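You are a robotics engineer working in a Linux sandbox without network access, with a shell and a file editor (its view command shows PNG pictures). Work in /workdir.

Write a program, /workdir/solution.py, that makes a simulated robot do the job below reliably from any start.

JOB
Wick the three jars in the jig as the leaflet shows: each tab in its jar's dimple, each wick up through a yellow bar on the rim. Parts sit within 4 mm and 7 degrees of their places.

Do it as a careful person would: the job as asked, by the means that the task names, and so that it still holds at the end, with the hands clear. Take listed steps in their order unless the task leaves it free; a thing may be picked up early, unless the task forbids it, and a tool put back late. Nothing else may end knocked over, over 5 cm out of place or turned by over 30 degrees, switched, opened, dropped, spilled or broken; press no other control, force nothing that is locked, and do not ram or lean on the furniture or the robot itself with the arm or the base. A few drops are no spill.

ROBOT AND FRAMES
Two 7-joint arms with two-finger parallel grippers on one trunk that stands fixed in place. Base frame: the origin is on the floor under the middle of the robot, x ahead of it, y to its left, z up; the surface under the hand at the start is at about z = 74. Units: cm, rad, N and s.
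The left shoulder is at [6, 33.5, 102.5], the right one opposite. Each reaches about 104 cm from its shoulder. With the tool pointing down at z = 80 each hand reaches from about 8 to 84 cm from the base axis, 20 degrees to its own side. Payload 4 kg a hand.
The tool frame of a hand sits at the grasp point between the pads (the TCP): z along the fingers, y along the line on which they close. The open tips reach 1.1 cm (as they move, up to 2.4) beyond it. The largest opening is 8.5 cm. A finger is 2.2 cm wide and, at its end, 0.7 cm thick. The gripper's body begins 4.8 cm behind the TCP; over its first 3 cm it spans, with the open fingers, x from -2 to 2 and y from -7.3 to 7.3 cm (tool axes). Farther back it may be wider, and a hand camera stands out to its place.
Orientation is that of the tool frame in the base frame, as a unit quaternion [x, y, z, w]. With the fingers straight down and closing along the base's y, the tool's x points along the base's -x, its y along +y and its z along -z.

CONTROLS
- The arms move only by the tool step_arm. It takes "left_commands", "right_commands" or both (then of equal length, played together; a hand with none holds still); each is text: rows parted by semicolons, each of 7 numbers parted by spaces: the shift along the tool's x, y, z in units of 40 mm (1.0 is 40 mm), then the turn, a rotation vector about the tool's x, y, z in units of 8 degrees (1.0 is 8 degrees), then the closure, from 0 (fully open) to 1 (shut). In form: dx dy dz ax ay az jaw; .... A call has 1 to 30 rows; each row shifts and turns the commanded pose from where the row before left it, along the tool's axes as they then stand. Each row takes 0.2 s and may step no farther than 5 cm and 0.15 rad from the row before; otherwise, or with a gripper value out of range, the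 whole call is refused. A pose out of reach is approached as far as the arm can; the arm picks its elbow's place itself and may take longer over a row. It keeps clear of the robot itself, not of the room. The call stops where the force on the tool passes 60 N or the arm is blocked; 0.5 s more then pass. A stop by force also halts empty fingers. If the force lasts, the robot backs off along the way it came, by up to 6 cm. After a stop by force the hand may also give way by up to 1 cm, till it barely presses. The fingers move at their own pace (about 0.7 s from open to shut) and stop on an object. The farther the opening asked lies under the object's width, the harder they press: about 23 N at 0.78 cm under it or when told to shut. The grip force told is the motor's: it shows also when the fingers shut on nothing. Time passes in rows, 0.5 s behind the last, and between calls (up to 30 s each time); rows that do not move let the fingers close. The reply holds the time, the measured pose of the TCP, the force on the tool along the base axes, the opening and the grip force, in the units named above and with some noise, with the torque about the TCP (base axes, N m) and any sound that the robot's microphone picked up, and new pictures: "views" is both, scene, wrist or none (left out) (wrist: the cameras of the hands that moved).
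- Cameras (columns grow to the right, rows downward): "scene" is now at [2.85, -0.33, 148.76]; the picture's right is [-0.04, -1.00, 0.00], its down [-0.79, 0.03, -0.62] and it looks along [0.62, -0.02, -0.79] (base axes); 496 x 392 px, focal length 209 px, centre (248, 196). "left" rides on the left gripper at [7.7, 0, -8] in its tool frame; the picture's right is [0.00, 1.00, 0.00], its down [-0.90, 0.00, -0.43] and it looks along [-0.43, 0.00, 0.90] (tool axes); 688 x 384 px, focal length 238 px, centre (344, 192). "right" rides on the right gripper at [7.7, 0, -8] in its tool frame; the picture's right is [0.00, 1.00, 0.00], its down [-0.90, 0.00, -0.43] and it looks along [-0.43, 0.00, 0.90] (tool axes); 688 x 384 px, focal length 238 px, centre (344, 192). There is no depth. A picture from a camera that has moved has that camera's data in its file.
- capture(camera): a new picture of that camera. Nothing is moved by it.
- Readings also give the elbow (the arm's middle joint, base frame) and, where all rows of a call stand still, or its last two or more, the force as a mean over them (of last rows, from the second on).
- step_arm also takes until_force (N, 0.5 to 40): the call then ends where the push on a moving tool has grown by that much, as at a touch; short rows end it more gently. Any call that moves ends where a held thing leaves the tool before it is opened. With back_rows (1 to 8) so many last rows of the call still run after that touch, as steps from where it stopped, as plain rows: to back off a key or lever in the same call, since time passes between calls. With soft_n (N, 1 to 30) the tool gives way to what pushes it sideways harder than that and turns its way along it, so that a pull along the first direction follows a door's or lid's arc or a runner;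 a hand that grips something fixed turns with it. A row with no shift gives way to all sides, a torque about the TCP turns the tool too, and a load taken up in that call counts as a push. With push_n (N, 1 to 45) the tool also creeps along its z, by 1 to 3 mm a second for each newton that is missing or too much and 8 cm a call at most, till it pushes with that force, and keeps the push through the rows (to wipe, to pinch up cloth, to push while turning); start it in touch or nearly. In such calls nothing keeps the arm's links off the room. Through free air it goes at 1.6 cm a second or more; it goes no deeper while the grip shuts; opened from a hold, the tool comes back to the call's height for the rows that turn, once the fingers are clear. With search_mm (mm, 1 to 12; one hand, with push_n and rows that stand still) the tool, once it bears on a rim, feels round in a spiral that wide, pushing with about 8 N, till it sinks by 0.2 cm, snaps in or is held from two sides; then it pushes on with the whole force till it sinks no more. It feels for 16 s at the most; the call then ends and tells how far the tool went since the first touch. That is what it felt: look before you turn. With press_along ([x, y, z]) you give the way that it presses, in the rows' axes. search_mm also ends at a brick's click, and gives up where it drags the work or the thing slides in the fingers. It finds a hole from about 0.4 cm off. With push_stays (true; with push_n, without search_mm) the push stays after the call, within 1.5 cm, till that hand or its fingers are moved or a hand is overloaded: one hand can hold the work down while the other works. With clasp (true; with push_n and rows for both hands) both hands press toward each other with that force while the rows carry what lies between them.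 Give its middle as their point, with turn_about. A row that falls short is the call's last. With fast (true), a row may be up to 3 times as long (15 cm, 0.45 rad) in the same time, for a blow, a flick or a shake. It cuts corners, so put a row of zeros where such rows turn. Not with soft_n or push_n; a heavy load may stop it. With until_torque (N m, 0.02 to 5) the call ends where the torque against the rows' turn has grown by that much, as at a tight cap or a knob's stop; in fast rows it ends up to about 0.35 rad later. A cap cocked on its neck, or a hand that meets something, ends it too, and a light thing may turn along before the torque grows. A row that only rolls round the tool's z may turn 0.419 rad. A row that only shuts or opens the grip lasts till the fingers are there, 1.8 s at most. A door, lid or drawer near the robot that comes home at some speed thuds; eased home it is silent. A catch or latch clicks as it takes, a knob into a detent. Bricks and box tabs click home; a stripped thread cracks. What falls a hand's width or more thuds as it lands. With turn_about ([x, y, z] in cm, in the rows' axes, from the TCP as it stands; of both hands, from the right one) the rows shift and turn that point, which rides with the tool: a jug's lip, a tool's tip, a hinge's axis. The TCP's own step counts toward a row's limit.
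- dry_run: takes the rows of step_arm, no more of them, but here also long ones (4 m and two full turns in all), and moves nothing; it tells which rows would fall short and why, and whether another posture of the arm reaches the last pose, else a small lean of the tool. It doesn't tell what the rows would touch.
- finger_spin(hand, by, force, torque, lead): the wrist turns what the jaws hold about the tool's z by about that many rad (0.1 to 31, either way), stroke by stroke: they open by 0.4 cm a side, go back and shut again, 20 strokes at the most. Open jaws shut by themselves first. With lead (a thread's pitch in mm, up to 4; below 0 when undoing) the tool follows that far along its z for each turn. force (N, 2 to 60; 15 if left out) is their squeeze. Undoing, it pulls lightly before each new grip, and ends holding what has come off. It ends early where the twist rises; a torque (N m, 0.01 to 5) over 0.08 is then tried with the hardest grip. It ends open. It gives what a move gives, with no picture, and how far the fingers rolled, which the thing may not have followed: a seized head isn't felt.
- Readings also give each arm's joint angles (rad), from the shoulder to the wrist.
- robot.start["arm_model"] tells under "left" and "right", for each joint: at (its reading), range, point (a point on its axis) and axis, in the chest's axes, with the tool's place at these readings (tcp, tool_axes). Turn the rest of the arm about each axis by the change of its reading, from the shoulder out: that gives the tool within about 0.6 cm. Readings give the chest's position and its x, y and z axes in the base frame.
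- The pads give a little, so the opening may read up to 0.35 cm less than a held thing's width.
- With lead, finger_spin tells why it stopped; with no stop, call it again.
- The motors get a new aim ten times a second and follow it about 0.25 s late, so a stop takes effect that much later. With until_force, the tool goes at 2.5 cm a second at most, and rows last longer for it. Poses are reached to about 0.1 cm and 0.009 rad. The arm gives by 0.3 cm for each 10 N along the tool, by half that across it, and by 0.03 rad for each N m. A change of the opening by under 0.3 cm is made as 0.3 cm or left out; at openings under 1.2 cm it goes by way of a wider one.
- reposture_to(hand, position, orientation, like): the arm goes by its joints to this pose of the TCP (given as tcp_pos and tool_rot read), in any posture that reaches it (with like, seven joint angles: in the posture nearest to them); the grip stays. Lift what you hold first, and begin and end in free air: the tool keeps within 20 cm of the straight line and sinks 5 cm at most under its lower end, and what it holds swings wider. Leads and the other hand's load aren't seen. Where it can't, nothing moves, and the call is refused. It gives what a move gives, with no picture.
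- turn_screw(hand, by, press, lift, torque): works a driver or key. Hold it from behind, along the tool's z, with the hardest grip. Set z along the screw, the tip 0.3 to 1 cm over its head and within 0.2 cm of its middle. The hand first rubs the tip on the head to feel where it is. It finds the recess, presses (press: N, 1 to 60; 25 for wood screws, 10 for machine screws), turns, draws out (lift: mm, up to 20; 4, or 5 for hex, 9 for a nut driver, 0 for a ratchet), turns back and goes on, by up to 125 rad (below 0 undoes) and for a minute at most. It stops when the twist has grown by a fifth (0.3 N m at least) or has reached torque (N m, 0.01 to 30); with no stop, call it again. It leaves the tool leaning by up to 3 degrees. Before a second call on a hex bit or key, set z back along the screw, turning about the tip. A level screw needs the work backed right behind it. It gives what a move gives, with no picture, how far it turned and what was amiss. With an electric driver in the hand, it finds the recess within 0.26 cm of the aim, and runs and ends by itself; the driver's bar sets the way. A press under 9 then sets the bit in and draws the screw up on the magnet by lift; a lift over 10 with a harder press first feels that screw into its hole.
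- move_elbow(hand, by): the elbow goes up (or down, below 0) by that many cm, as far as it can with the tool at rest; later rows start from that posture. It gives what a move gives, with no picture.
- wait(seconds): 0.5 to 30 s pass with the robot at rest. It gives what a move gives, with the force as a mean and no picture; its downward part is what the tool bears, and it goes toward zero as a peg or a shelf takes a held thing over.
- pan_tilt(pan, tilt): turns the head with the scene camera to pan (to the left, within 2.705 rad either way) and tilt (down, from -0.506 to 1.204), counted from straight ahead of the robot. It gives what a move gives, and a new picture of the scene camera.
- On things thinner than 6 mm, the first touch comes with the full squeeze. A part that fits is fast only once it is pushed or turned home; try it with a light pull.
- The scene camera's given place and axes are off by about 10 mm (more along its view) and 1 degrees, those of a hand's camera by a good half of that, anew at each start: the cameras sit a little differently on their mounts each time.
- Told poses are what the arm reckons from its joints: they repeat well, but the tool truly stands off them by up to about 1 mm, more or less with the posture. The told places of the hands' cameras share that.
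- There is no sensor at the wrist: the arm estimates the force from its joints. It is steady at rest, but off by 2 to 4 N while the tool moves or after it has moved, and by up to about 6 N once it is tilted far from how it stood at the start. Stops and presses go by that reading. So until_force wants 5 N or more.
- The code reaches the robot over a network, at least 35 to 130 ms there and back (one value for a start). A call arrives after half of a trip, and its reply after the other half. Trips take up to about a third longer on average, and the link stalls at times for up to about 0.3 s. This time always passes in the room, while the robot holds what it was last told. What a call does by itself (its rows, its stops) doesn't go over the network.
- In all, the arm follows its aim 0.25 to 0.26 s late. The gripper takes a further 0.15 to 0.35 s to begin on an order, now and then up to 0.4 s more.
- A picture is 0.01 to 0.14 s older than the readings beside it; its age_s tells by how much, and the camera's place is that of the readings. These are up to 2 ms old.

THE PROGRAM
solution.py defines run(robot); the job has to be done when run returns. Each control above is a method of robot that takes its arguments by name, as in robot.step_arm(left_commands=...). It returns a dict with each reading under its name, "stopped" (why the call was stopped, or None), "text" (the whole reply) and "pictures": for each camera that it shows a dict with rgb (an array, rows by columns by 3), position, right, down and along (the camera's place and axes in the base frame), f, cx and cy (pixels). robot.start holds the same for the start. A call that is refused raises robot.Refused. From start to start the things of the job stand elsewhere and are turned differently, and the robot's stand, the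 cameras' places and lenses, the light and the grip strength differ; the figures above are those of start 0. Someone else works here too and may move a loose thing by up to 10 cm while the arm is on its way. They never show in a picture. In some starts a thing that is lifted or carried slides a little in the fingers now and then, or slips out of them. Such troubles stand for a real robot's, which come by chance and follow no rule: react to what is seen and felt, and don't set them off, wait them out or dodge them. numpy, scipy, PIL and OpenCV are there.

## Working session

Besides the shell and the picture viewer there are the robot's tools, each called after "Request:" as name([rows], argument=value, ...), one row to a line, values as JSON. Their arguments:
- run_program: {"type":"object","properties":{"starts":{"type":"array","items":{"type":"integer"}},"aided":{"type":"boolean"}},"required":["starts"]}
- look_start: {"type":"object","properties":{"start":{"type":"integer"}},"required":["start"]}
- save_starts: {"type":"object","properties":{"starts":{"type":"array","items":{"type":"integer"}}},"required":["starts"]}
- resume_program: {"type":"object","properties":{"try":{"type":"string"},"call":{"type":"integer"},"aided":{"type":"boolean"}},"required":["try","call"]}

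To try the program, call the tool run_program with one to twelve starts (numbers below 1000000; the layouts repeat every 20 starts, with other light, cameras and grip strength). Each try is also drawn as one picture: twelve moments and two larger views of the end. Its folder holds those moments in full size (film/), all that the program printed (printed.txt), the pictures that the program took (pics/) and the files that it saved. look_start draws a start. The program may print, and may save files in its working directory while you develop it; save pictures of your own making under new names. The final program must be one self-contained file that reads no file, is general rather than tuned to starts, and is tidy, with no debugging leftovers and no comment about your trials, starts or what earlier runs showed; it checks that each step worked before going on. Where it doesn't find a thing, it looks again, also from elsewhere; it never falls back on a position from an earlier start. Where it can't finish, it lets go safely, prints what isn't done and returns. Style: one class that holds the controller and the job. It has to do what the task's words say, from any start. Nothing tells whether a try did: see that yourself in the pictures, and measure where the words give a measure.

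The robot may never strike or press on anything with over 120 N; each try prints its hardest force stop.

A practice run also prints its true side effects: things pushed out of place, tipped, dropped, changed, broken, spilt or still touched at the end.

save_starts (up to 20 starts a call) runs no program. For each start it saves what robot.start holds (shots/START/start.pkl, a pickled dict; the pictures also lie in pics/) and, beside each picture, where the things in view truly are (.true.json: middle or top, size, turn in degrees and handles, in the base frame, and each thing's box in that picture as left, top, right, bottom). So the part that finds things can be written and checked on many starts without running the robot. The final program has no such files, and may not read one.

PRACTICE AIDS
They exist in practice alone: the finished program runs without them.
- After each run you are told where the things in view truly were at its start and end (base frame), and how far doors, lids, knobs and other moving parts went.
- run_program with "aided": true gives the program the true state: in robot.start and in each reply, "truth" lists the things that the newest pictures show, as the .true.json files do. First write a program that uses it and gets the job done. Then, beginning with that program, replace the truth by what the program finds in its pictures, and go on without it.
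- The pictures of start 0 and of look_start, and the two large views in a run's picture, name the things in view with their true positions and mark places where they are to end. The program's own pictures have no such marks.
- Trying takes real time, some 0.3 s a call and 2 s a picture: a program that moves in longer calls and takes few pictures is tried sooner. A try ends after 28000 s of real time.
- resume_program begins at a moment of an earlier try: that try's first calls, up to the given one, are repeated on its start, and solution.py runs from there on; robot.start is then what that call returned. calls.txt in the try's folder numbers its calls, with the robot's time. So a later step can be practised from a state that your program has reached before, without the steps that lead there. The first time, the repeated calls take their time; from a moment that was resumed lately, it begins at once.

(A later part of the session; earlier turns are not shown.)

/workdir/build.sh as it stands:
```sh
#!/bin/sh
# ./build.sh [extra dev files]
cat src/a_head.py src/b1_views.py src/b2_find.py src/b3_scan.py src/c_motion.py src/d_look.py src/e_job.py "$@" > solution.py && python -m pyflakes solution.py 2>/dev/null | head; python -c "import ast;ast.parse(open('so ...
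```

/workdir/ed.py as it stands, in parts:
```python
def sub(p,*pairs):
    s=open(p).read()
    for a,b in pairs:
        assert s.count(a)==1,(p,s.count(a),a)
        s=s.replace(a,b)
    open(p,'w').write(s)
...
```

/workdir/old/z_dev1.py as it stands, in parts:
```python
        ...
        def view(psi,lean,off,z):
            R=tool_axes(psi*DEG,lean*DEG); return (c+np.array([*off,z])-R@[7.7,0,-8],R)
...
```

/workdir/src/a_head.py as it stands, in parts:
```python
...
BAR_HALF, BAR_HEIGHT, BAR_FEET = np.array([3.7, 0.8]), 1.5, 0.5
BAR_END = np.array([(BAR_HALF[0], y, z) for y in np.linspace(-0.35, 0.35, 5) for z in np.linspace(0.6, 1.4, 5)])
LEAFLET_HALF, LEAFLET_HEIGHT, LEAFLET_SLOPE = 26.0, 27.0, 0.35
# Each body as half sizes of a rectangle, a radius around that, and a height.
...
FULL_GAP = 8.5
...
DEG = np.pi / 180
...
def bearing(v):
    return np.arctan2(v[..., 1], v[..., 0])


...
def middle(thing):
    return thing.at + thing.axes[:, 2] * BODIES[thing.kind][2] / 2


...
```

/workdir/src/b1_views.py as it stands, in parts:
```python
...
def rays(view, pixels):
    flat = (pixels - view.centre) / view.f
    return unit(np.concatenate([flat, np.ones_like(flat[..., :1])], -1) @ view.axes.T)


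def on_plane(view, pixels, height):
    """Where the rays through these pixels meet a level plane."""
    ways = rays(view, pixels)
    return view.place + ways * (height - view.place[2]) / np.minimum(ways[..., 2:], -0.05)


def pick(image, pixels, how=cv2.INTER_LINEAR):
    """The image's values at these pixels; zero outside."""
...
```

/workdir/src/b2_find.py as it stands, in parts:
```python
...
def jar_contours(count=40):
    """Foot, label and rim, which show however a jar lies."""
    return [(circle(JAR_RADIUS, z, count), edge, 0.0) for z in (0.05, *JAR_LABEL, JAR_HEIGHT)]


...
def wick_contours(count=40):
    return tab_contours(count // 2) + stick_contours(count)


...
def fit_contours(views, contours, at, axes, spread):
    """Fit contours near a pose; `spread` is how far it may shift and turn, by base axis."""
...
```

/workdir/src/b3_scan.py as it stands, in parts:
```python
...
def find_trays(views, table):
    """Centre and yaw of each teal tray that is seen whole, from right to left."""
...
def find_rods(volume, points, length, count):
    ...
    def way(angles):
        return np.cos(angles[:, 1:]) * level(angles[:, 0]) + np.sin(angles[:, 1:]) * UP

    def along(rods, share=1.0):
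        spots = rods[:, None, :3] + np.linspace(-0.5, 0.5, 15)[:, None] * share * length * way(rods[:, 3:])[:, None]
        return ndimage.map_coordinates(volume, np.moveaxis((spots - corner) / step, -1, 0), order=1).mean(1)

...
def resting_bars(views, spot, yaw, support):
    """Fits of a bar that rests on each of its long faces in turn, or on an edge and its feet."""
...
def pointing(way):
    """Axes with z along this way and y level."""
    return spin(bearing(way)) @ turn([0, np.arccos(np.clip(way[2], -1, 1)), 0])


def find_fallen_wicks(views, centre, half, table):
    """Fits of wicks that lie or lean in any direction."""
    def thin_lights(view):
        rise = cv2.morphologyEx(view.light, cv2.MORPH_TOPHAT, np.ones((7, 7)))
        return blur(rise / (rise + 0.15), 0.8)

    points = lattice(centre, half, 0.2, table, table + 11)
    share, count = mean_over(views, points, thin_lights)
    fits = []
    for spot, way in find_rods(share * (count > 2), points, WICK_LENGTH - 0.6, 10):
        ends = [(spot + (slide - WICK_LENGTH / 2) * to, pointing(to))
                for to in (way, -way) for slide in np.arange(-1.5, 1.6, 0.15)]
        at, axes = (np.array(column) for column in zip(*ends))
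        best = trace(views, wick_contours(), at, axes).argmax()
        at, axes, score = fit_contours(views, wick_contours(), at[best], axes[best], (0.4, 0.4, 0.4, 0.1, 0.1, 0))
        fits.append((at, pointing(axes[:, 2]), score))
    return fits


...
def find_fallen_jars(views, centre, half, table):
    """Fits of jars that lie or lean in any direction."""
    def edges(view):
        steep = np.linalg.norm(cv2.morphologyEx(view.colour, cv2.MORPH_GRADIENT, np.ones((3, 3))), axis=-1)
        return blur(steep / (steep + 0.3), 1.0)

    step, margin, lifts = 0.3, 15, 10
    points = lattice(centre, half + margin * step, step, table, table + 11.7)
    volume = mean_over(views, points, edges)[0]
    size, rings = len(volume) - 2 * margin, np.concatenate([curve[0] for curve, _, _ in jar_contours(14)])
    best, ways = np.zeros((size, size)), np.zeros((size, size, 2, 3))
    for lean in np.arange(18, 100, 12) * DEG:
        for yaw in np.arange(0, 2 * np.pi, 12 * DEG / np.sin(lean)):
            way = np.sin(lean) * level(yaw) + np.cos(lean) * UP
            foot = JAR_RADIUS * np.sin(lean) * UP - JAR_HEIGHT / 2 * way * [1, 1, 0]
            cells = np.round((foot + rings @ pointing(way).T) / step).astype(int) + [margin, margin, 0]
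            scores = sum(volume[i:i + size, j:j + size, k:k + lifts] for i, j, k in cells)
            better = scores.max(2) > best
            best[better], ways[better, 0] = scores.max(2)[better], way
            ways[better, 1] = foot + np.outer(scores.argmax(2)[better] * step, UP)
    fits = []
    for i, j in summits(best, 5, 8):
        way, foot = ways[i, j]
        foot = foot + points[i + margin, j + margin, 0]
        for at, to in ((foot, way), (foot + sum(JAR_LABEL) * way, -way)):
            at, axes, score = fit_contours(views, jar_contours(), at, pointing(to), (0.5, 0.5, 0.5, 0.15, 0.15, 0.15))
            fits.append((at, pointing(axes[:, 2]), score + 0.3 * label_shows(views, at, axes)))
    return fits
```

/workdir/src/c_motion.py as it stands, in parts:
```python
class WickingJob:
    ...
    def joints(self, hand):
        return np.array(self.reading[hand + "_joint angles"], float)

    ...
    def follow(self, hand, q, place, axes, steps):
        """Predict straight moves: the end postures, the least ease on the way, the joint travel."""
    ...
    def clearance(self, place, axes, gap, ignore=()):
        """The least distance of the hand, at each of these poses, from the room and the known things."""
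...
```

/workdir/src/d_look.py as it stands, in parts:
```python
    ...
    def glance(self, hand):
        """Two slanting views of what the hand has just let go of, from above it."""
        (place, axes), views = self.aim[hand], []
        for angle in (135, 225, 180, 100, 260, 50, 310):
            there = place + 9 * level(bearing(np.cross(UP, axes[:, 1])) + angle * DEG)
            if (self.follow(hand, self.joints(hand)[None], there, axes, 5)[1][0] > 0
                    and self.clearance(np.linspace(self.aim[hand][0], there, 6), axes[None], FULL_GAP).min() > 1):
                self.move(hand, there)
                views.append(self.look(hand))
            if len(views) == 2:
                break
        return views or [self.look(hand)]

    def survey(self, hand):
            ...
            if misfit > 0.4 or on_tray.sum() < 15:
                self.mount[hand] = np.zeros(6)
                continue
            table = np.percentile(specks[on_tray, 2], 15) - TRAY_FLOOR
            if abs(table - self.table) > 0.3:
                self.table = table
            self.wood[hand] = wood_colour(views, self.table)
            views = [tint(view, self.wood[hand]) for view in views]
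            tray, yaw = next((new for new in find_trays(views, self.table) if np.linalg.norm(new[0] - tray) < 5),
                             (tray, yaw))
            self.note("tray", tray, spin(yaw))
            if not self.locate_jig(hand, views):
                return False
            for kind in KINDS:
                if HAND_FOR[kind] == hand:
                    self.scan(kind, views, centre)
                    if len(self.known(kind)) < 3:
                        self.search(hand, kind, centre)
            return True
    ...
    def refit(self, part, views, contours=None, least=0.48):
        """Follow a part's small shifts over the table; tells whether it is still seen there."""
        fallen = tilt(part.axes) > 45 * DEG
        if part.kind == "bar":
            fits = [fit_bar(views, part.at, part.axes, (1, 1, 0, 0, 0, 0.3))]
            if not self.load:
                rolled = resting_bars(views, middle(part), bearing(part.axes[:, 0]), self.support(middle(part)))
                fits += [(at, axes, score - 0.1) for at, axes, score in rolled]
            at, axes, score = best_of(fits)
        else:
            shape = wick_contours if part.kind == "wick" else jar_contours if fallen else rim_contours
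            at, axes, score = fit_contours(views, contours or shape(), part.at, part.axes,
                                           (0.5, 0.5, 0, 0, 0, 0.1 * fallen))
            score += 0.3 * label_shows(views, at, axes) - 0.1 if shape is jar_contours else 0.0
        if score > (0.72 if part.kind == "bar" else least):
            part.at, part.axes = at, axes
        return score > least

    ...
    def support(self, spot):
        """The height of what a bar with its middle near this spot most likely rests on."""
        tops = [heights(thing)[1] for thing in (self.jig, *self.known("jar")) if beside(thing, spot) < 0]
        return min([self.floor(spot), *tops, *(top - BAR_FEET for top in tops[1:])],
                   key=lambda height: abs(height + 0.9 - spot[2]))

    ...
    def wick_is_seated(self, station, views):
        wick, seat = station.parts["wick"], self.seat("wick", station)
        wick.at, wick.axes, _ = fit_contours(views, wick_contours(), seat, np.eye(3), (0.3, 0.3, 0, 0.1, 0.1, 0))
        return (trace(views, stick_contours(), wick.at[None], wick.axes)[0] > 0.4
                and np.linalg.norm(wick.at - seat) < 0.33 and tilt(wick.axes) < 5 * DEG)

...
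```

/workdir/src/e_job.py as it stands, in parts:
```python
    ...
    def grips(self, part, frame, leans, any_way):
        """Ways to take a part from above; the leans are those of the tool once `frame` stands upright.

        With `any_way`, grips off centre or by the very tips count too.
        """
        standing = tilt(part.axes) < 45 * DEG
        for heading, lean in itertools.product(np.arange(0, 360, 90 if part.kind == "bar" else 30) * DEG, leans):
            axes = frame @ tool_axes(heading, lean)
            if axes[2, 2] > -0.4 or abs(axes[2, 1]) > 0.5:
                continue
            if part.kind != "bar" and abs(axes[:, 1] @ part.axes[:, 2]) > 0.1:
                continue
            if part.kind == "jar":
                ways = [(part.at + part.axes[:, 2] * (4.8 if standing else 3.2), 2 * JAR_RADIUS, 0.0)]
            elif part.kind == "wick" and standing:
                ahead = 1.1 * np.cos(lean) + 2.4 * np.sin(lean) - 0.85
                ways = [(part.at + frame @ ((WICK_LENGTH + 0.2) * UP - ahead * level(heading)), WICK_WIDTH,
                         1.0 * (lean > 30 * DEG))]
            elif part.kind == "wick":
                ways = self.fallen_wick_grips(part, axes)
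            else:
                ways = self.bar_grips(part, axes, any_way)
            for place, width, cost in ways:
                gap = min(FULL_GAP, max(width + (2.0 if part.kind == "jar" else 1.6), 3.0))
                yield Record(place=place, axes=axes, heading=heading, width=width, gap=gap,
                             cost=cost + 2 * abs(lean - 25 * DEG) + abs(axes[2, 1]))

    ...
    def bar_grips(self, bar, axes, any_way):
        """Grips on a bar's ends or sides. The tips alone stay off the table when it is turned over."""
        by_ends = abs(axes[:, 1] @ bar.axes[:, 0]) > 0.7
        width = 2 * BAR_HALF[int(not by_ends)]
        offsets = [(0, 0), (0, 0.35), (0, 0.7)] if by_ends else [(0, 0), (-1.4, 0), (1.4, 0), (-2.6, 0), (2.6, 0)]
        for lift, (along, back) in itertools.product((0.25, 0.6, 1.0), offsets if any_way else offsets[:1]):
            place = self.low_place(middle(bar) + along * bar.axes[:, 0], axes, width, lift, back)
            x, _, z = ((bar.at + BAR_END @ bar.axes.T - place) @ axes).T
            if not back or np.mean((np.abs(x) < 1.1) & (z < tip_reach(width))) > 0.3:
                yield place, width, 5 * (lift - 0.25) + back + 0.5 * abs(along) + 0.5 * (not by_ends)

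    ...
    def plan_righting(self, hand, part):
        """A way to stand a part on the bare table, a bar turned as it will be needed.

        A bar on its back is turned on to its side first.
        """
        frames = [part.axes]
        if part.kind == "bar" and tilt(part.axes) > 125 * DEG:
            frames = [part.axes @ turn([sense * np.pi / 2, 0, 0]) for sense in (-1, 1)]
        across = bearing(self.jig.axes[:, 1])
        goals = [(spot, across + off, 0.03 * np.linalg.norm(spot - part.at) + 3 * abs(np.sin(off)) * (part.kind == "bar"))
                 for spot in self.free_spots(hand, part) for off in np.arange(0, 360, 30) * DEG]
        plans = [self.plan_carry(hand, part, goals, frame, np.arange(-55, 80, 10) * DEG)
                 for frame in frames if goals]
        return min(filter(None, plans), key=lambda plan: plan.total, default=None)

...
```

```bash
cd /workdir && cp -r src old/src_ctx5b && ./build.sh && awk 'length>110{print FILENAME":"FNR": "length}' src/[a-e]*.py && python - <<'E'
import ast,re
s=open('solution.py').read(); t=ast.parse(s)
names=[n.name for n in ast.walk(t) if isinstance(n,(ast.FunctionDef,))]+[x.id for n in t.body if isinstance(n,ast.Assign) for tg in n.targets for x in ast.walk(tg) if isinstance(x,ast.Name)]
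for n in sorted(set(names)):
    if len(re.findall(r'\b'+n+r'\b',s))<2: print('unused',n)
# unused args/locals
for f in ast.walk(t):
    if isinstance(f,ast.FunctionDef):
        loads={x.id for x in ast.walk(f) if isinstance(x,ast.Name) and isinstance(x.ctx,ast.Load)}
        st={x.id for x in ast.walk(f) if isinstance(x,ast.Name) and isinstance(x.ctx,ast.Store)}|{a.arg for a in f.args.args}
        u=st-loads-{'_'}
        if u: print(f.name,u)
attrs=set(re.findall(r'\.(\w+)\s*=[^=]',s))
for a in attrs:
    if len(re.findall(r'\.'+a+r'\b',s))<2: print('attr',a)
E
```

```text
1719 solution.py
src/a_head.py:20: 112
src/b3_scan.py:79: 116
src/b3_scan.py:155: 114
src/b3_scan.py:198: 118
src/d_look.py:48: 114
src/d_look.py:84: 113
src/d_look.py:147: 112
src/d_look.py:232: 113
src/e_job.py:10: 113
src/e_job.py:50: 114
src/e_job.py:138: 122
unused __init__
unused on_plane
unused run
edge {'at'}
to_paper {'at'}
```

```bash
cd /workdir && cat ed.py && grep -l on_plane *.py | grep -v solution | head; python - <<'E'
from ed import *
sub('src/a_head.py',('''BAR_END = np.array([(BAR_HALF[0], y, z) for y in np.linspace(-0.35, 0.35, 5) for z in np.linspace(0.6, 1.4, 5)])''',
'''BAR_END = np.array([(BAR_HALF[0], y, z) for y in np.linspace(-0.35, 0.35, 5)
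                    for z in np.linspace(0.6, 1.4, 5)])'''))
sub('src/b1_views.py',('''def on_plane(view, pixels, height):
    """Where the rays through these pixels meet a level plane."""
    ways = rays(view, pixels)
    return view.place + ways * (height - view.place[2]) / np.minimum(ways[..., 2:], -0.05)


''',''))
sub('src/b3_scan.py',('''        spots = rods[:, None, :3] + np.linspace(-0.5, 0.5, 15)[:, None] * share * length * way(rods[:, 3:])[:, None]
''','''        marks = np.linspace(-0.5, 0.5, 15)[:, None] * share * length
        spots = rods[:, None, :3] + marks * way(rods[:, 3:])[:, None]
'''),
('''        at, axes, score = fit_contours(views, wick_contours(), at[best], axes[best], (0.4, 0.4, 0.4, 0.1, 0.1, 0))
''','''        at, axes, score = fit_contours(views, wick_contours(), at[best], axes[best],
                                       (0.4, 0.4, 0.4, 0.1, 0.1, 0))
'''),
('''            at, axes, score = fit_contours(views, jar_contours(), at, pointing(to), (0.5, 0.5, 0.5, 0.15, 0.15, 0.15))
''','''            at, axes, score = fit_contours(views, jar_contours(), at, pointing(to),
                                           (0.5, 0.5, 0.5, 0.15, 0.15, 0.15))
'''))
sub('src/d_look.py',('''            if (self.follow(hand, self.joints(hand)[None], there, axes, 5)[1][0] > 0
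                    and self.clearance(np.linspace(self.aim[hand][0], there, 6), axes[None], FULL_GAP).min() > 1):
''','''            way = np.linspace(self.aim[hand][0], there, 6)
            if (self.follow(hand, self.joints(hand)[None], there, axes, 5)[1][0] > 0
                    and self.clearance(way, axes[None], FULL_GAP).min() > 1):
'''),
('''            tray, yaw = next((new for new in find_trays(views, self.table) if np.linalg.norm(new[0] - tray) < 5),
                             (tray, yaw))
''','''            again = [new for new in find_trays(views, self.table) if np.linalg.norm(new[0] - tray) < 5]
            tray, yaw = again[0] if again else (tray, yaw)
'''),
('''                rolled = resting_bars(views, middle(part), bearing(part.axes[:, 0]), self.support(middle(part)))
''','''                spot = middle(part)
                rolled = resting_bars(views, spot, bearing(part.axes[:, 0]), self.support(spot))
'''),
('''        wick.at, wick.axes, _ = fit_contours(views, wick_contours(), seat, np.eye(3), (0.3, 0.3, 0, 0.1, 0.1, 0))
''','''        wick.at, wick.axes, _ = fit_contours(views, wick_contours(), seat, np.eye(3),
                                             (0.3, 0.3, 0, 0.1, 0.1, 0))
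'''))
sub('src/e_job.py',('''        for heading, lean in itertools.product(np.arange(0, 360, 90 if part.kind == "bar" else 30) * DEG, leans):
''','''        headings = np.arange(0, 360, 90 if part.kind == "bar" else 30) * DEG
        for heading, lean in itertools.product(headings, leans):
'''),
('''        offsets = [(0, 0), (0, 0.35), (0, 0.7)] if by_ends else [(0, 0), (-1.4, 0), (1.4, 0), (-2.6, 0), (2.6, 0)]
''','''        offsets = ([(0, back) for back in (0, 0.35, 0.7)] if by_ends
                   else [(along, 0) for along in (0, -1.4, 1.4, -2.6, 2.6)])
'''),
('''        across = bearing(self.jig.axes[:, 1])
        goals = [(spot, across + off, 0.03 * np.linalg.norm(spot - part.at) + 3 * abs(np.sin(off)) * (part.kind == "bar"))
''','''        across, askew = bearing(self.jig.axes[:, 1]), 3.0 * (part.kind == "bar")
        goals = [(spot, across + off, 0.03 * np.linalg.norm(spot - part.at) + askew * abs(np.sin(off)))
'''))
E
./build.sh src/z_log.py; awk 'length>110{print FILENAME":"FNR": "length}' src/[a-e]*.py
```

```text
def sub(p,*pairs):
    s=open(p).read()
    for a,b in pairs:
        assert s.count(a)==1,(p,s.count(a),a)
        s=s.replace(a,b)
    open(p,'w').write(s)
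def cut(p,start,end,new):
    s=open(p).read(); i=s.index(start); j=s.index(end,i) if end else len(s)
    open(p,'w').write(s[:i]+new+s[j:])
1792 solution.py
```

Request:
run_program(starts=[120,121,122,123], aided=true)

```text
start 120: the program ran to its end; ended at 592 s after 354 calls; force stops 0; side effects: none; picture: runs/023_start120/film.png
truly, at the start (base frame, cm): jar jig middle [64.1, 0.6, 75.3], turned 162.0 degrees; candle jar middle [59.8, 25.3, 77.3], turned 175.0 degrees; tabbed wick middle [68.3, -25.0, 78.7], turned -90.0 degrees; centring bar middle [45.2, -25.6, 74.7], turned -111.0 degrees; candle jar middle [59.9, 34.3, 77.3], turned -96.0 degrees; tabbed wick middle [68.3, -32.0, 78.7], turned -90.0 degrees; centring bar middle [58.8, -32.0, 75.1], turned 3.0 degrees; candle jar middle [67.7, 27.5, 77.3], turned -96.0 degrees; tabbed wick middle [68.3, -39.0, 78.7], turned -90.0 degrees; centring bar middle [58.8, -38.5, 75.1], turned 7.0 degrees; jar tray middle [62.8, 28.5, 74.6], turned -96.0 degrees; wick tray middle [62.8, -32.0, 74.6], turned -90.0 degrees
truly, at the end (base frame, cm): jar jig middle [64.1, 0.6, 75.3], turned 162.0 degrees; candle jar middle [64.1, 0.7, 78.1], turned 157.0 degrees; tabbed wick middle [56.1, 3.3, 80.1], turned -48.0 degrees; centring bar middle [56.1, 3.3, 81.3], turned -108.0 degrees; candle jar middle [56.1, 3.3, 78.1], turned -143.0 degrees; centring bar middle [64.1, 0.6, 81.3], turned 72.0 degrees; candle jar middle [72.3, -2.0, 78.1], turned -143.0 degrees; centring bar middle [72.2, -2.0, 81.3], turned 72.0 degrees; wick tray middle [62.8, -32.0, 74.6], turned -90.0 degrees; jar tray middle [62.8, 28.5, 74.6], turned -96.0 degrees
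83 t170 =fetch False

start 121: the program ran to its end; ended at 497 s after 336 calls; force stops 0; side effects: none; picture: runs/023_start121/film.png
truly, at the start (base frame, cm): jar jig middle [62.2, -9.3, 75.3], turned -36.0 degrees; candle jar middle [59.5, 17.1, 77.3], turned -94.0 degrees; tabbed wick middle [68.3, -30.0, 78.7], turned -90.0 degrees; centring bar middle [46.9, -28.1, 74.7], turned 67.0 degrees; candle jar middle [57.9, 25.4, 77.3], turned -50.0 degrees; tabbed wick middle [68.3, -37.0, 78.7], turned -90.0 degrees; centring bar middle [58.8, -37.0, 75.1], turned 3.0 degrees; candle jar middle [69.0, 22.0, 77.3], turned -94.0 degrees; tabbed wick middle [68.3, -44.0, 78.7], turned -90.0 degrees; centring bar middle [58.8, -43.5, 75.1], turned 7.0 degrees; wick tray middle [62.8, -37.0, 74.6], turned -90.0 degrees; jar tray middle [64.1, 22.8, 74.6], turned -94.0 degrees
truly, at the end (base frame, cm): jar jig middle [62.2, -9.3, 75.3], turned -36.0 degrees; candle jar middle [69.1, -14.3, 78.1], turned 170.0 degrees; tabbed wick middle [55.3, -4.3, 80.1], turned -66.0 degrees; centring bar middle [55.2, -4.2, 81.3], turned 54.0 degrees; candle jar middle [55.3, -4.3, 78.1], turned -86.0 degrees; centring bar middle [62.2, -9.2, 81.3], turned 54.0 degrees; candle jar middle [62.2, -9.2, 78.1], turned -129.0 degrees; centring bar middle [69.2, -14.3, 81.3], turned 53.0 degrees; wick tray middle [62.8, -37.0, 74.6], turned -90.0 degrees; jar tray middle [64.1, 22.8, 74.6], turned -94.0 degrees

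start 122: the program ran to its end; ended at 577 s after 364 calls; force stops 0; side effects: none; picture: runs/023_start122/film.png
truly, at the start (base frame, cm): jar jig middle [65.0, 0.8, 75.3], turned 37.0 degrees; candle jar middle [41.7, 23.9, 76.9], turned -15.0 degrees; tabbed wick middle [68.3, -25.0, 78.7], turned -90.0 degrees; centring bar middle [60.0, -22.1, 75.1], turned 1.0 degrees; candle jar middle [62.6, 36.3, 77.3], turned 146.0 degrees; tabbed wick middle [68.3, -32.0, 78.7], turned -90.0 degrees; centring bar middle [58.8, -32.0, 75.1], turned 3.0 degrees; candle jar middle [67.8, 27.5, 77.3], turned -90.0 degrees; tabbed wick middle [68.3, -39.0, 78.7], turned -90.0 degrees; centring bar middle [47.8, -32.7, 74.7], turned -91.0 degrees; jar tray middle [62.8, 28.0, 74.6], turned -90.0 degrees; wick tray middle [62.8, -32.0, 74.6], turned -90.0 degrees
truly, at the end (base frame, cm): jar jig middle [65.0, 0.8, 75.3], turned 37.0 degrees; candle jar middle [71.8, 5.9, 78.1], turned -103.0 degrees; centring bar middle [71.9, 5.8, 81.3], turned 128.0 degrees; candle jar middle [65.1, 0.8, 78.1], turned 93.0 degrees; tabbed wick middle [65.0, 0.8, 80.1], turned -53.0 degrees; centring bar middle [65.1, 0.8, 81.3], turned -53.0 degrees; candle jar middle [58.3, -4.3, 78.1], turned -112.0 degrees; tabbed wick middle [58.4, -4.3, 80.1], turned -52.0 degrees; centring bar middle [58.3, -4.4, 81.3], turned -53.0 degrees; wick tray middle [62.8, -32.0, 74.6], turned -90.0 degrees; jar tray middle [62.8, 28.0, 74.6], turned -90.0 degrees
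44 t118 =fetch False

start 123: the program ran to its end; ended at 707 s after 403 calls; force stops 0; side effects: none; picture: runs/023_start123/film.png
truly, at the start (base frame, cm): jar jig middle [63.7, 2.8, 75.3], turned -131.0 degrees; candle jar middle [58.7, 26.9, 77.3], turned -99.0 degrees; tabbed wick middle [68.7, -19.8, 78.7], turned -94.0 degrees; centring bar middle [59.2, -19.7, 75.1], turned -9.0 degrees; candle jar middle [57.8, 41.8, 77.3], turned -159.0 degrees; tabbed wick middle [68.3, -26.8, 78.7], turned -94.0 degrees; centring bar middle [58.8, -26.1, 75.1], turned -1.0 degrees; candle jar middle [68.7, 30.9, 77.3], turned -99.0 degrees; tabbed wick middle [67.8, -33.7, 78.7], turned -94.0 degrees; centring bar middle [57.5, -33.5, 75.1], turned 45.0 degrees; wick tray middle [62.8, -26.4, 74.6], turned -94.0 degrees; jar tray middle [63.8, 32.2, 74.6], turned -99.0 degrees
truly, at the end (base frame, cm): jar jig middle [63.7, 2.8, 75.3], turned -131.0 degrees; candle jar middle [58.1, -3.5, 78.1], turned -114.0 degrees; tabbed wick middle [69.4, 9.2, 80.1], turned -46.0 degrees; centring bar middle [69.5, 9.2, 81.3], turned -41.0 degrees; candle jar middle [69.4, 9.2, 78.1], turned 130.0 degrees; centring bar middle [63.7, 2.9, 81.3], turned -42.0 degrees; candle jar middle [63.7, 2.8, 78.1], turned -169.0 degrees; tabbed wick middle [58.1, -3.6, 80.1], turned -53.0 degrees; centring bar middle [58.0, -3.6, 81.3], turned 138.0 degrees; wick tray middle [62.8, -26.4, 74.6], turned -94.0 degrees; jar tray middle [63.8, 32.2, 74.6], turned -99.0 degrees
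44 t129 =fetch False
75 t205 =hangs_true R False
75 t205 put_down
```

```bash
cd /workdir && python ok.py '023_*' && tail -3 solution.py
```

```text
023_start120 jar xy0.12 z0.0 t0 | wick xy0.12 z0.0 t0 | bar xy0.11 z0.0 t0 y0 | 
023_start121 jar xy0.10 z0.0 t0 | wick xy0.10 z0.0 t0 | bar xy0.16 z0.0 t0 y1 | 
023_start122 jar xy0.10 z0.0 t0 | wick xy0.19 z0.0 t0 | bar xy0.16 z0.0 t0 y1 | 
023_start123 jar xy0.12 z0.0 t0 | wick xy0.12 z0.1 t2 | bar xy0.22 z0.0 t0 y1 | 
    robot=Rec(robot)
    try: _run(robot)
    finally: pickle.dump((robot.log,JOB[0].mount,JOB[0].wood),open('log2.pkl','wb'))
```

Request:
run_program(starts=[124,125,126,127,128,129,130,131], aided=true)

```text
start 124: the program ran to its end; ended at 616 s after 384 calls; force stops 0; side effects: none; picture: runs/024_start124/film.png
truly, at the start (base frame, cm): jar jig middle [54.8, 11.4, 75.3], turned 8.0 degrees; candle jar middle [54.2, 26.6, 77.3], turned -86.0 degrees; tabbed wick middle [63.3, -20.0, 78.7], turned -90.0 degrees; centring bar middle [53.8, -20.5, 75.1], turned -5.0 degrees; candle jar middle [50.4, 37.3, 77.3], turned 140.0 degrees; tabbed wick middle [63.3, -27.0, 78.7], turned -90.0 degrees; centring bar middle [51.6, -26.5, 75.1], turned 151.0 degrees; candle jar middle [63.1, 32.7, 77.3], turned -86.0 degrees; tabbed wick middle [63.3, -34.0, 78.7], turned -90.0 degrees; centring bar middle [53.8, -33.5, 75.1], turned 7.0 degrees; jar tray middle [58.0, 32.9, 74.6], turned -86.0 degrees; wick tray middle [57.8, -27.0, 74.6], turned -90.0 degrees; wicking leaflet middle [85.5, -2.2, 87.3], turned -89.0 degrees
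truly, at the end (base frame, cm): jar jig middle [54.8, 11.4, 75.3], turned 8.0 degrees; candle jar middle [63.3, 12.7, 78.1], turned -159.0 degrees; tabbed wick middle [46.2, 10.2, 80.1], turned -52.0 degrees; centring bar middle [46.2, 10.3, 81.3], turned 98.0 degrees; candle jar middle [46.3, 10.3, 78.1], turned 88.0 degrees; tabbed wick middle [63.4, 12.7, 80.1], turned -52.0 degrees; centring bar middle [63.3, 12.6, 81.3], turned -82.0 degrees; candle jar middle [54.9, 11.5, 78.1], turned -109.0 degrees; tabbed wick middle [54.9, 11.6, 80.1], turned -23.0 degrees; centring bar middle [55.0, 11.6, 81.3], turned 98.0 degrees; wick tray middle [57.8, -27.0, 74.6], turned -90.0 degrees; jar tray middle [58.0, 32.9, 74.6], turned -86.0 degrees
61 t139 =hangs_true R False
61 t139 put_down

start 125: the program ran to its end; ended at 495 s after 328 calls; force stops 0; side effects: none; picture: runs/024_start125/film.png
truly, at the start (base frame, cm): jar jig middle [59.0, 4.3, 75.3], turned -177.0 degrees; candle jar middle [52.0, 31.8, 76.9], turned 149.0 degrees; tabbed wick middle [73.3, -20.0, 78.7], turned -90.0 degrees; centring bar middle [62.1, -17.5, 75.1], turned 153.0 degrees; candle jar middle [64.8, 29.8, 77.3], turned 77.0 degrees; tabbed wick middle [73.3, -27.0, 78.7], turned -90.0 degrees; centring bar middle [63.8, -27.0, 75.1], turned 3.0 degrees; candle jar middle [74.1, 30.1, 77.3], turned -89.0 degrees; tabbed wick middle [73.3, -34.0, 78.7], turned -90.0 degrees; centring bar middle [53.9, -27.3, 74.7], turned -132.0 degrees; wick tray middle [67.8, -27.0, 74.6], turned -90.0 degrees; jar tray middle [69.1, 30.5, 74.6], turned -89.0 degrees
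truly, at the end (base frame, cm): jar jig middle [59.0, 4.3, 75.3], turned -177.0 degrees; candle jar middle [50.6, 3.9, 78.1], turned 92.0 degrees; tabbed wick middle [50.7, 3.9, 80.1], turned -58.0 degrees; centring bar middle [50.6, 3.9, 81.3], turned 93.0 degrees; candle jar middle [59.0, 4.3, 78.1], turned 50.0 degrees; tabbed wick middle [67.6, 4.6, 80.1], turned -57.0 degrees; centring bar middle [67.5, 4.6, 81.3], turned 93.0 degrees; candle jar middle [67.6, 4.7, 78.1], turned -116.0 degrees; tabbed wick middle [59.1, 4.2, 80.1], turned -57.0 degrees; centring bar middle [59.1, 4.2, 81.3], turned -86.0 degrees; wick tray middle [67.8, -27.0, 74.6], turned -90.0 degrees; jar tray middle [69.1, 30.5, 74.6], turned -89.0 degrees

start 126: the program ran to its end; ended at 499 s after 336 calls; force stops 0; side effects: none; picture: runs/024_start126/film.png
truly, at the start (base frame, cm): jar jig middle [57.8, 3.6, 75.3], turned 38.0 degrees; candle jar middle [53.6, 27.0, 77.3], turned -90.0 degrees; tabbed wick middle [63.3, -20.0, 78.7], turned -90.0 degrees; centring bar middle [54.6, -19.1, 75.1], turned 5.0 degrees; candle jar middle [50.7, 36.4, 77.3], turned -109.0 degrees; tabbed wick middle [63.3, -27.0, 78.7], turned -90.0 degrees; centring bar middle [53.8, -27.0, 75.1], turned 3.0 degrees; candle jar middle [62.8, 32.5, 77.3], turned -90.0 degrees; tabbed wick middle [63.3, -34.0, 78.7], turned -90.0 degrees; centring bar middle [53.8, -33.5, 75.1], turned 7.0 degrees; wick tray middle [57.8, -27.0, 74.6], turned -90.0 degrees; jar tray middle [57.8, 33.0, 74.6], turned -90.0 degrees
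truly, at the end (base frame, cm): jar jig middle [57.8, 3.6, 75.3], turned 38.0 degrees; candle jar middle [51.1, -1.7, 78.1], turned -141.0 degrees; centring bar middle [64.6, 8.9, 81.3], turned -52.0 degrees; candle jar middle [64.5, 8.9, 78.1], turned -160.0 degrees; centring bar middle [58.0, 3.6, 81.3], turned -51.0 degrees; candle jar middle [57.9, 3.6, 78.1], turned -142.0 degrees; tabbed wick middle [51.2, -1.7, 80.1], turned -51.0 degrees; centring bar middle [51.2, -1.8, 81.3], turned -51.0 degrees; wick tray middle [57.8, -27.0, 74.6], turned -90.0 degrees; jar tray middle [57.8, 33.0, 74.6], turned -90.0 degrees

start 127: the program ran to its end; ended at 495 s after 331 calls; force stops 0; side effects: none; picture: runs/024_start127/film.png
truly, at the start (base frame, cm): jar jig middle [57.3, 11.8, 75.3], turned -15.0 degrees; candle jar middle [59.7, 32.9, 77.3], turned 64.0 degrees; tabbed wick middle [69.8, -15.9, 78.7], turned -97.0 degrees; centring bar middle [57.9, -15.7, 75.1], turned -132.0 degrees; candle jar middle [60.0, 42.4, 77.3], turned 63.0 degrees; tabbed wick middle [69.0, -22.8, 78.7], turned -97.0 degrees; centring bar middle [58.8, -23.9, 75.1], turned -21.0 degrees; candle jar middle [71.4, 34.4, 77.3], turned -88.0 degrees; tabbed wick middle [68.1, -29.8, 78.7], turned -97.0 degrees; centring bar middle [58.8, -28.1, 75.1], turned 0.0 degrees; jar tray middle [66.4, 34.7, 74.6], turned -88.0 degrees; wick tray middle [63.5, -22.2, 74.6], turned -97.0 degrees; wicking leaflet middle [90.1, 10.6, 87.3], turned -89.0 degrees
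truly, at the end (base frame, cm): jar jig middle [57.3, 11.8, 75.3], turned -15.0 degrees; candle jar middle [65.6, 9.7, 78.1], turned 18.0 degrees; centring bar middle [49.2, 14.2, 81.3], turned -105.0 degrees; candle jar middle [57.4, 11.9, 78.1], turned 18.0 degrees; centring bar middle [57.4, 11.9, 81.3], turned 75.0 degrees; candle jar middle [49.1, 14.1, 78.1], turned -133.0 degrees; centring bar middle [65.7, 9.6, 81.3], turned 75.0 degrees; wick tray middle [63.5, -22.2, 74.6], turned -97.0 degrees; jar tray middle [66.4, 34.7, 74.6], turned -88.0 degrees

start 128: the program ran to its end; ended at 675 s after 401 calls; force stops 0; side effects: none; picture: runs/024_start128/film.png
truly, at the start (base frame, cm): jar jig middle [53.9, 9.5, 75.3], turned -156.0 degrees; candle jar middle [57.3, 32.9, 77.3], turned -65.0 degrees; tabbed wick middle [68.3, -15.0, 78.7], turned -90.0 degrees; centring bar middle [59.0, -18.6, 75.1], turned 43.0 degrees; candle jar middle [59.3, 44.2, 77.3], turned -18.0 degrees; tabbed wick middle [68.3, -22.0, 78.7], turned -90.0 degrees; centring bar middle [49.1, -24.9, 74.8], turned -91.0 degrees; candle jar middle [69.9, 38.1, 77.3], turned -93.0 degrees; tabbed wick middle [68.3, -29.0, 78.7], turned -90.0 degrees; centring bar middle [58.8, -28.5, 75.1], turned 7.0 degrees; wick tray middle [62.8, -22.0, 74.6], turned -90.0 degrees; jar tray middle [64.9, 38.9, 74.6], turned -93.0 degrees; wicking leaflet middle [90.5, 5.7, 87.3], turned -98.0 degrees
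truly, at the end (base frame, cm): jar jig middle [53.9, 9.5, 75.3], turned -156.0 degrees; candle jar middle [46.1, 6.2, 78.1], turned -101.0 degrees; tabbed wick middle [61.7, 12.9, 80.1], turned -36.0 degrees; centring bar middle [61.7, 12.9, 81.3], turned 113.0 degrees; candle jar middle [61.7, 13.0, 78.1], turned -54.0 degrees; tabbed wick middle [53.9, 9.6, 80.1], turned -36.0 degrees; centring bar middle [46.0, 6.2, 81.3], turned -67.0 degrees; candle jar middle [53.9, 9.6, 78.1], turned -129.0 degrees; tabbed wick middle [46.1, 6.2, 80.1], turned -37.0 degrees; centring bar middle [54.0, 9.6, 81.3], turned 113.0 degrees; wick tray middle [62.8, -22.0, 74.6], turned -90.0 degrees; jar tray middle [64.9, 38.9, 74.6], turned -93.0 degrees
300 t461 shifting bar[49.69 -24.87 74.80]t90y88 plan(w7.4 A-2 l15 B-45 l15 to[45 -24 74]
333 t536 righting bar[45.57 -24.52 74.80]t90y45 plan(w7.4 A135 l-45 B-157 l45 to[45 -24 74]

start 129: the program ran to its end; ended at 534 s after 339 calls; force stops 0; side effects: none; picture: runs/024_start129/film.png
truly, at the start (base frame, cm): jar jig middle [61.0, 0.4, 75.3], turned 9.0 degrees; candle jar middle [57.6, 32.5, 77.3], turned -31.0 degrees; tabbed wick middle [68.3, -15.0, 78.7], turned -90.0 degrees; centring bar middle [57.6, -17.0, 75.1], turned 5.0 degrees; candle jar middle [60.8, 42.2, 77.3], turned -157.0 degrees; tabbed wick middle [68.3, -22.0, 78.7], turned -90.0 degrees; centring bar middle [58.8, -22.0, 75.1], turned 3.0 degrees; candle jar middle [68.3, 31.2, 77.3], turned -107.0 degrees; tabbed wick middle [68.3, -29.0, 78.7], turned -90.0 degrees; centring bar middle [47.1, -22.9, 74.7], turned -55.0 degrees; wick tray middle [62.8, -22.0, 74.6], turned -90.0 degrees; jar tray middle [63.7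, 33.1, 74.6], turned -107.0 degrees
truly, at the end (base frame, cm): jar jig middle [61.0, 0.4, 75.3], turned 9.0 degrees; candle jar middle [52.5, -0.9, 78.1], turned -83.0 degrees; tabbed wick middle [69.6, 1.7, 80.1], turned -59.0 degrees; centring bar middle [69.5, 1.6, 81.3], turned -81.0 degrees; candle jar middle [69.5, 1.7, 78.1], turned 155.0 degrees; tabbed wick middle [61.0, 0.4, 80.1], turned -51.0 degrees; centring bar middle [61.1, 0.3, 81.3], turned 100.0 degrees; candle jar middle [61.0, 0.4, 78.1], turned -159.0 degrees; tabbed wick middle [52.6, -0.9, 80.1], turned -51.0 degrees; centring bar middle [52.7, -0.9, 81.3], turned -81.0 degrees; wick tray middle [62.8, -22.0, 74.6], turned -90.0 degrees; jar tray middle [63.7, 33.1, 74.6], turned -107.0 degrees

start 130: the program ran to its end; ended at 696 s after 426 calls; force stops 0; side effects: none; picture: runs/024_start130/film.png
truly, at the start (base frame, cm): jar jig middle [67.1, 6.8, 75.3], turned -19.0 degrees; candle jar middle [65.0, 32.9, 77.3], turned 27.0 degrees; tabbed wick middle [73.3, -20.0, 78.7], turned -90.0 degrees; centring bar middle [51.7, -18.3, 74.7], turned 99.0 degrees; candle jar middle [61.9, 41.9, 77.3], turned -10.0 degrees; tabbed wick middle [73.3, -27.0, 78.7], turned -90.0 degrees; centring bar middle [63.8, -27.0, 75.1], turned 3.0 degrees; candle jar middle [73.4, 34.1, 77.3], turned -93.0 degrees; tabbed wick middle [73.3, -34.0, 78.7], turned -90.0 degrees; centring bar middle [63.8, -33.5, 75.1], turned 7.0 degrees; wick tray middle [67.8, -27.0, 74.6], turned -90.0 degrees; jar tray middle [68.4, 34.9, 74.6], turned -93.0 degrees
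truly, at the end (base frame, cm): jar jig middle [67.1, 6.8, 75.3], turned -19.0 degrees; candle jar middle [67.1, 6.9, 78.1], turned -21.0 degrees; centring bar middle [59.3, 9.5, 81.3], turned 72.0 degrees; candle jar middle [59.1, 9.6, 78.1], turned -136.0 degrees; centring bar middle [67.1, 6.9, 81.3], turned 72.0 degrees; candle jar middle [75.2, 4.2, 78.1], turned -142.0 degrees; centring bar middle [75.3, 4.2, 81.3], turned 72.0 degrees; wick tray middle [67.8, -27.0, 74.6], turned -90.0 degrees; jar tray middle [69.1, 34.3, 74.6], turned -90.0 degrees
136 t223 =hangs_true R False
136 t223 put_down
192 t352 =hangs_true R False
192 t352 put_down

start 131: the program ran to its end; ended at 581 s after 361 calls; force stops 0; side effects: none; picture: runs/024_start131/film.png
truly, at the start (base frame, cm): jar jig middle [63.9, 11.8, 75.3], turned -162.0 degrees; candle jar middle [48.1, 33.9, 76.9], turned 123.0 degrees; tabbed wick middle [68.3, -15.0, 78.7], turned -90.0 degrees; centring bar middle [58.8, -15.5, 75.1], turned -5.0 degrees; candle jar middle [59.6, 32.9, 77.3], turned -93.0 degrees; tabbed wick middle [68.3, -22.0, 78.7], turned -90.0 degrees; centring bar middle [58.8, -22.0, 75.1], turned 3.0 degrees; candle jar middle [68.4, 37.6, 77.3], turned -93.0 degrees; tabbed wick middle [68.3, -29.0, 78.7], turned -90.0 degrees; centring bar middle [45.1, -19.9, 74.7], turned -115.0 degrees; wick tray middle [62.8, -22.0, 74.6], turned -90.0 degrees; jar tray middle [63.4, 38.3, 74.6], turned -93.0 degrees; wicking leaflet middle [89.8, 8.0, 87.3], turned -90.0 degrees
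truly, at the end (base frame, cm): jar jig middle [63.9, 11.8, 75.3], turned -162.0 degrees; candle jar middle [72.0, 14.5, 78.1], turned 52.0 degrees; tabbed wick middle [72.0, 14.5, 80.1], turned -41.0 degrees; centring bar middle [71.9, 14.5, 81.3], turned 108.0 degrees; candle jar middle [55.9, 9.2, 78.1], turned -130.0 degrees; tabbed wick middle [63.9, 11.8, 80.1], turned -42.0 degrees; centring bar middle [64.0, 11.8, 81.3], turned 108.0 degrees; candle jar middle [63.9, 11.8, 78.1], turned -131.0 degrees; tabbed wick middle [55.9, 9.1, 80.1], turned -41.0 degrees; centring bar middle [55.9, 9.2, 81.3], turned -72.0 degrees; jar tray middle [63.4, 38.3, 74.6], turned -93.0 degrees; wick tray middle [62.8, -22.0, 74.6], turned -90.0 degrees
172 t286 STOP step_arm stopped in row 4 (hand): the held thing left the tool; the
```

```bash
cd /workdir && python ok.py '024_*'; grep -n "hangs_true R False" -B14 -A8 runs/024_start130/trace.txt | cut -c1-170 | head -70
```

```text
024_start124 jar xy0.14 z0.0 t0 | wick xy0.22 z0.0 t0 | bar xy0.28 z0.0 t0 y0 | 
024_start125 jar xy0.12 z0.0 t0 | wick xy0.19 z0.0 t1 | bar xy0.15 z0.0 t0 y1 | 
024_start126 jar xy0.10 z0.0 t0 | wick xy0.14 z0.0 t1 | bar xy0.20 z0.0 t0 y1 | 
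024_start127 jar xy0.14 z0.0 t0 | wick xy0.20 z0.0 t1 | bar xy0.23 z0.0 t0 y0 | 
024_start128 jar xy0.16 z0.0 t0 | wick xy0.16 z0.0 t0 | bar xy0.21 z0.0 t0 y1 | 
024_start129 jar xy0.11 z0.0 t0 | wick xy0.21 z0.0 t2 | bar xy0.17 z0.0 t0 y1 | 
024_start130 jar xy0.18 z0.0 t0 | wick xy0.18 z0.0 t1 | bar xy0.25 z0.0 t0 y1 | jar tray 190..192 by [ 0.3 -0.3  2. ]
024_start131 jar xy0.09 z0.0 t0 | wick xy0.11 z0.0 t1 | bar xy0.11 z0.0 t0 y0 | 
297-134 t221    =fit_contours ([61.31 38.10 75.90] <t0.0y-5.5> 0.49)
298-134 t221    =fit_contours ([61.46 38.16 75.50] <t0.0y-5.5> 0.30)
299-134 t221    =fit_contours ([61.42 38.13 75.10] <t0.0y-5.5> 0.27)
300-134 t221    =fit_contours ([61.37 38.10 74.70] <t0.0y-5.5> 0.26)
301-134 t221    =fit_contours ([61.28 38.15 74.30] <t0.0y-5.5> 0.24)
302-134 t221    =fit_contours ([61.30 38.01 73.90] <t0.0y-5.5> 0.23)
303-134 t221   =hangs_true R True
304-136 t223    =fit_contours ([61.11 34.69 76.30] <t0.0y-10.9> 0.25)
305-136 t223    =fit_contours ([61.08 34.57 75.90] <t0.0y-10.9> 0.25)
306-136 t223    =fit_contours ([61.62 34.66 75.50] <t0.0y-10.9> 0.38)
307-136 t223    =fit_contours ([61.41 34.58 75.10] <t0.0y-10.9> 0.37)
308-136 t223    =fit_contours ([61.14 34.45 74.70] <t0.0y-10.9> 0.46)
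309-136 t223    =fit_contours ([60.96 34.48 74.30] <t0.0y-10.9> 0.70)
310-136 t223    =fit_contours ([60.89 34.49 73.90] <t0.0y-10.9> 0.34)
311:136 t223   !=hangs_true R False
312-136 t223   !put_down
313-142 t232   search left jar [48.96 35.98 78.86]
314-142 t232    tour left [48.96 35.98 74.00]
315-144 t236     =travel left R True
316-146 t243     =travel left R True
317-148 t247     =travel left R True
318-150 t258     =travel left R True
319-153 t262     =travel left R True
--
382-190 t350    =fit_contours ([55.65 28.46 75.90] <t0.0y-18.3> 0.37)
383-190 t350    =fit_contours ([55.38 28.49 75.50] <t0.0y-18.3> 0.38)
384-190 t350    =fit_contours ([55.14 28.33 75.10] <t0.0y-18.3> 0.43)
385-190 t350    =fit_contours ([55.86 28.45 74.70] <t0.0y-18.3> 0.14)
386-190 t350    =fit_contours ([55.83 28.40 74.30] <t0.0y-18.3> 0.13)
387-190 t350    =fit_contours ([55.78 28.43 73.90] <t0.0y-18.3> 0.10)
388-190 t350   =hangs_true R True
389-192 t352    =fit_contours ([56.66 24.85 76.30] <t0.0y-24.4> 0.37)
390-192 t352    =fit_contours ([56.40 24.76 75.90] <t0.0y-24.4> 0.37)
391-192 t352    =fit_contours ([56.15 24.67 75.50] <t0.0y-24.4> 0.39)
392-192 t352    =fit_contours ([55.91 24.68 75.10] <t0.0y-24.4> 0.40)
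393-192 t352    =fit_contours ([55.62 24.68 74.70] <t0.0y-24.4> 0.46)
394-192 t352    =fit_contours ([56.13 24.46 74.30] <t0.0y-24.4> 0.07)
395-192 t352    =fit_contours ([56.21 24.38 73.90] <t0.0y-24.4> 0.07)
396:192 t352   !=hangs_true R False
397-192 t352   !put_down
398-198 t361   search left jar [48.99 24.03 79.33]
399-198 t361    tour left [48.99 24.03 74.00]
400-200 t364     =travel left R True
401-202 t370     =travel left R True
402-204 t373     =travel left R True
403-206 t378     =travel left R True
404-209 t390     =travel left R True
```

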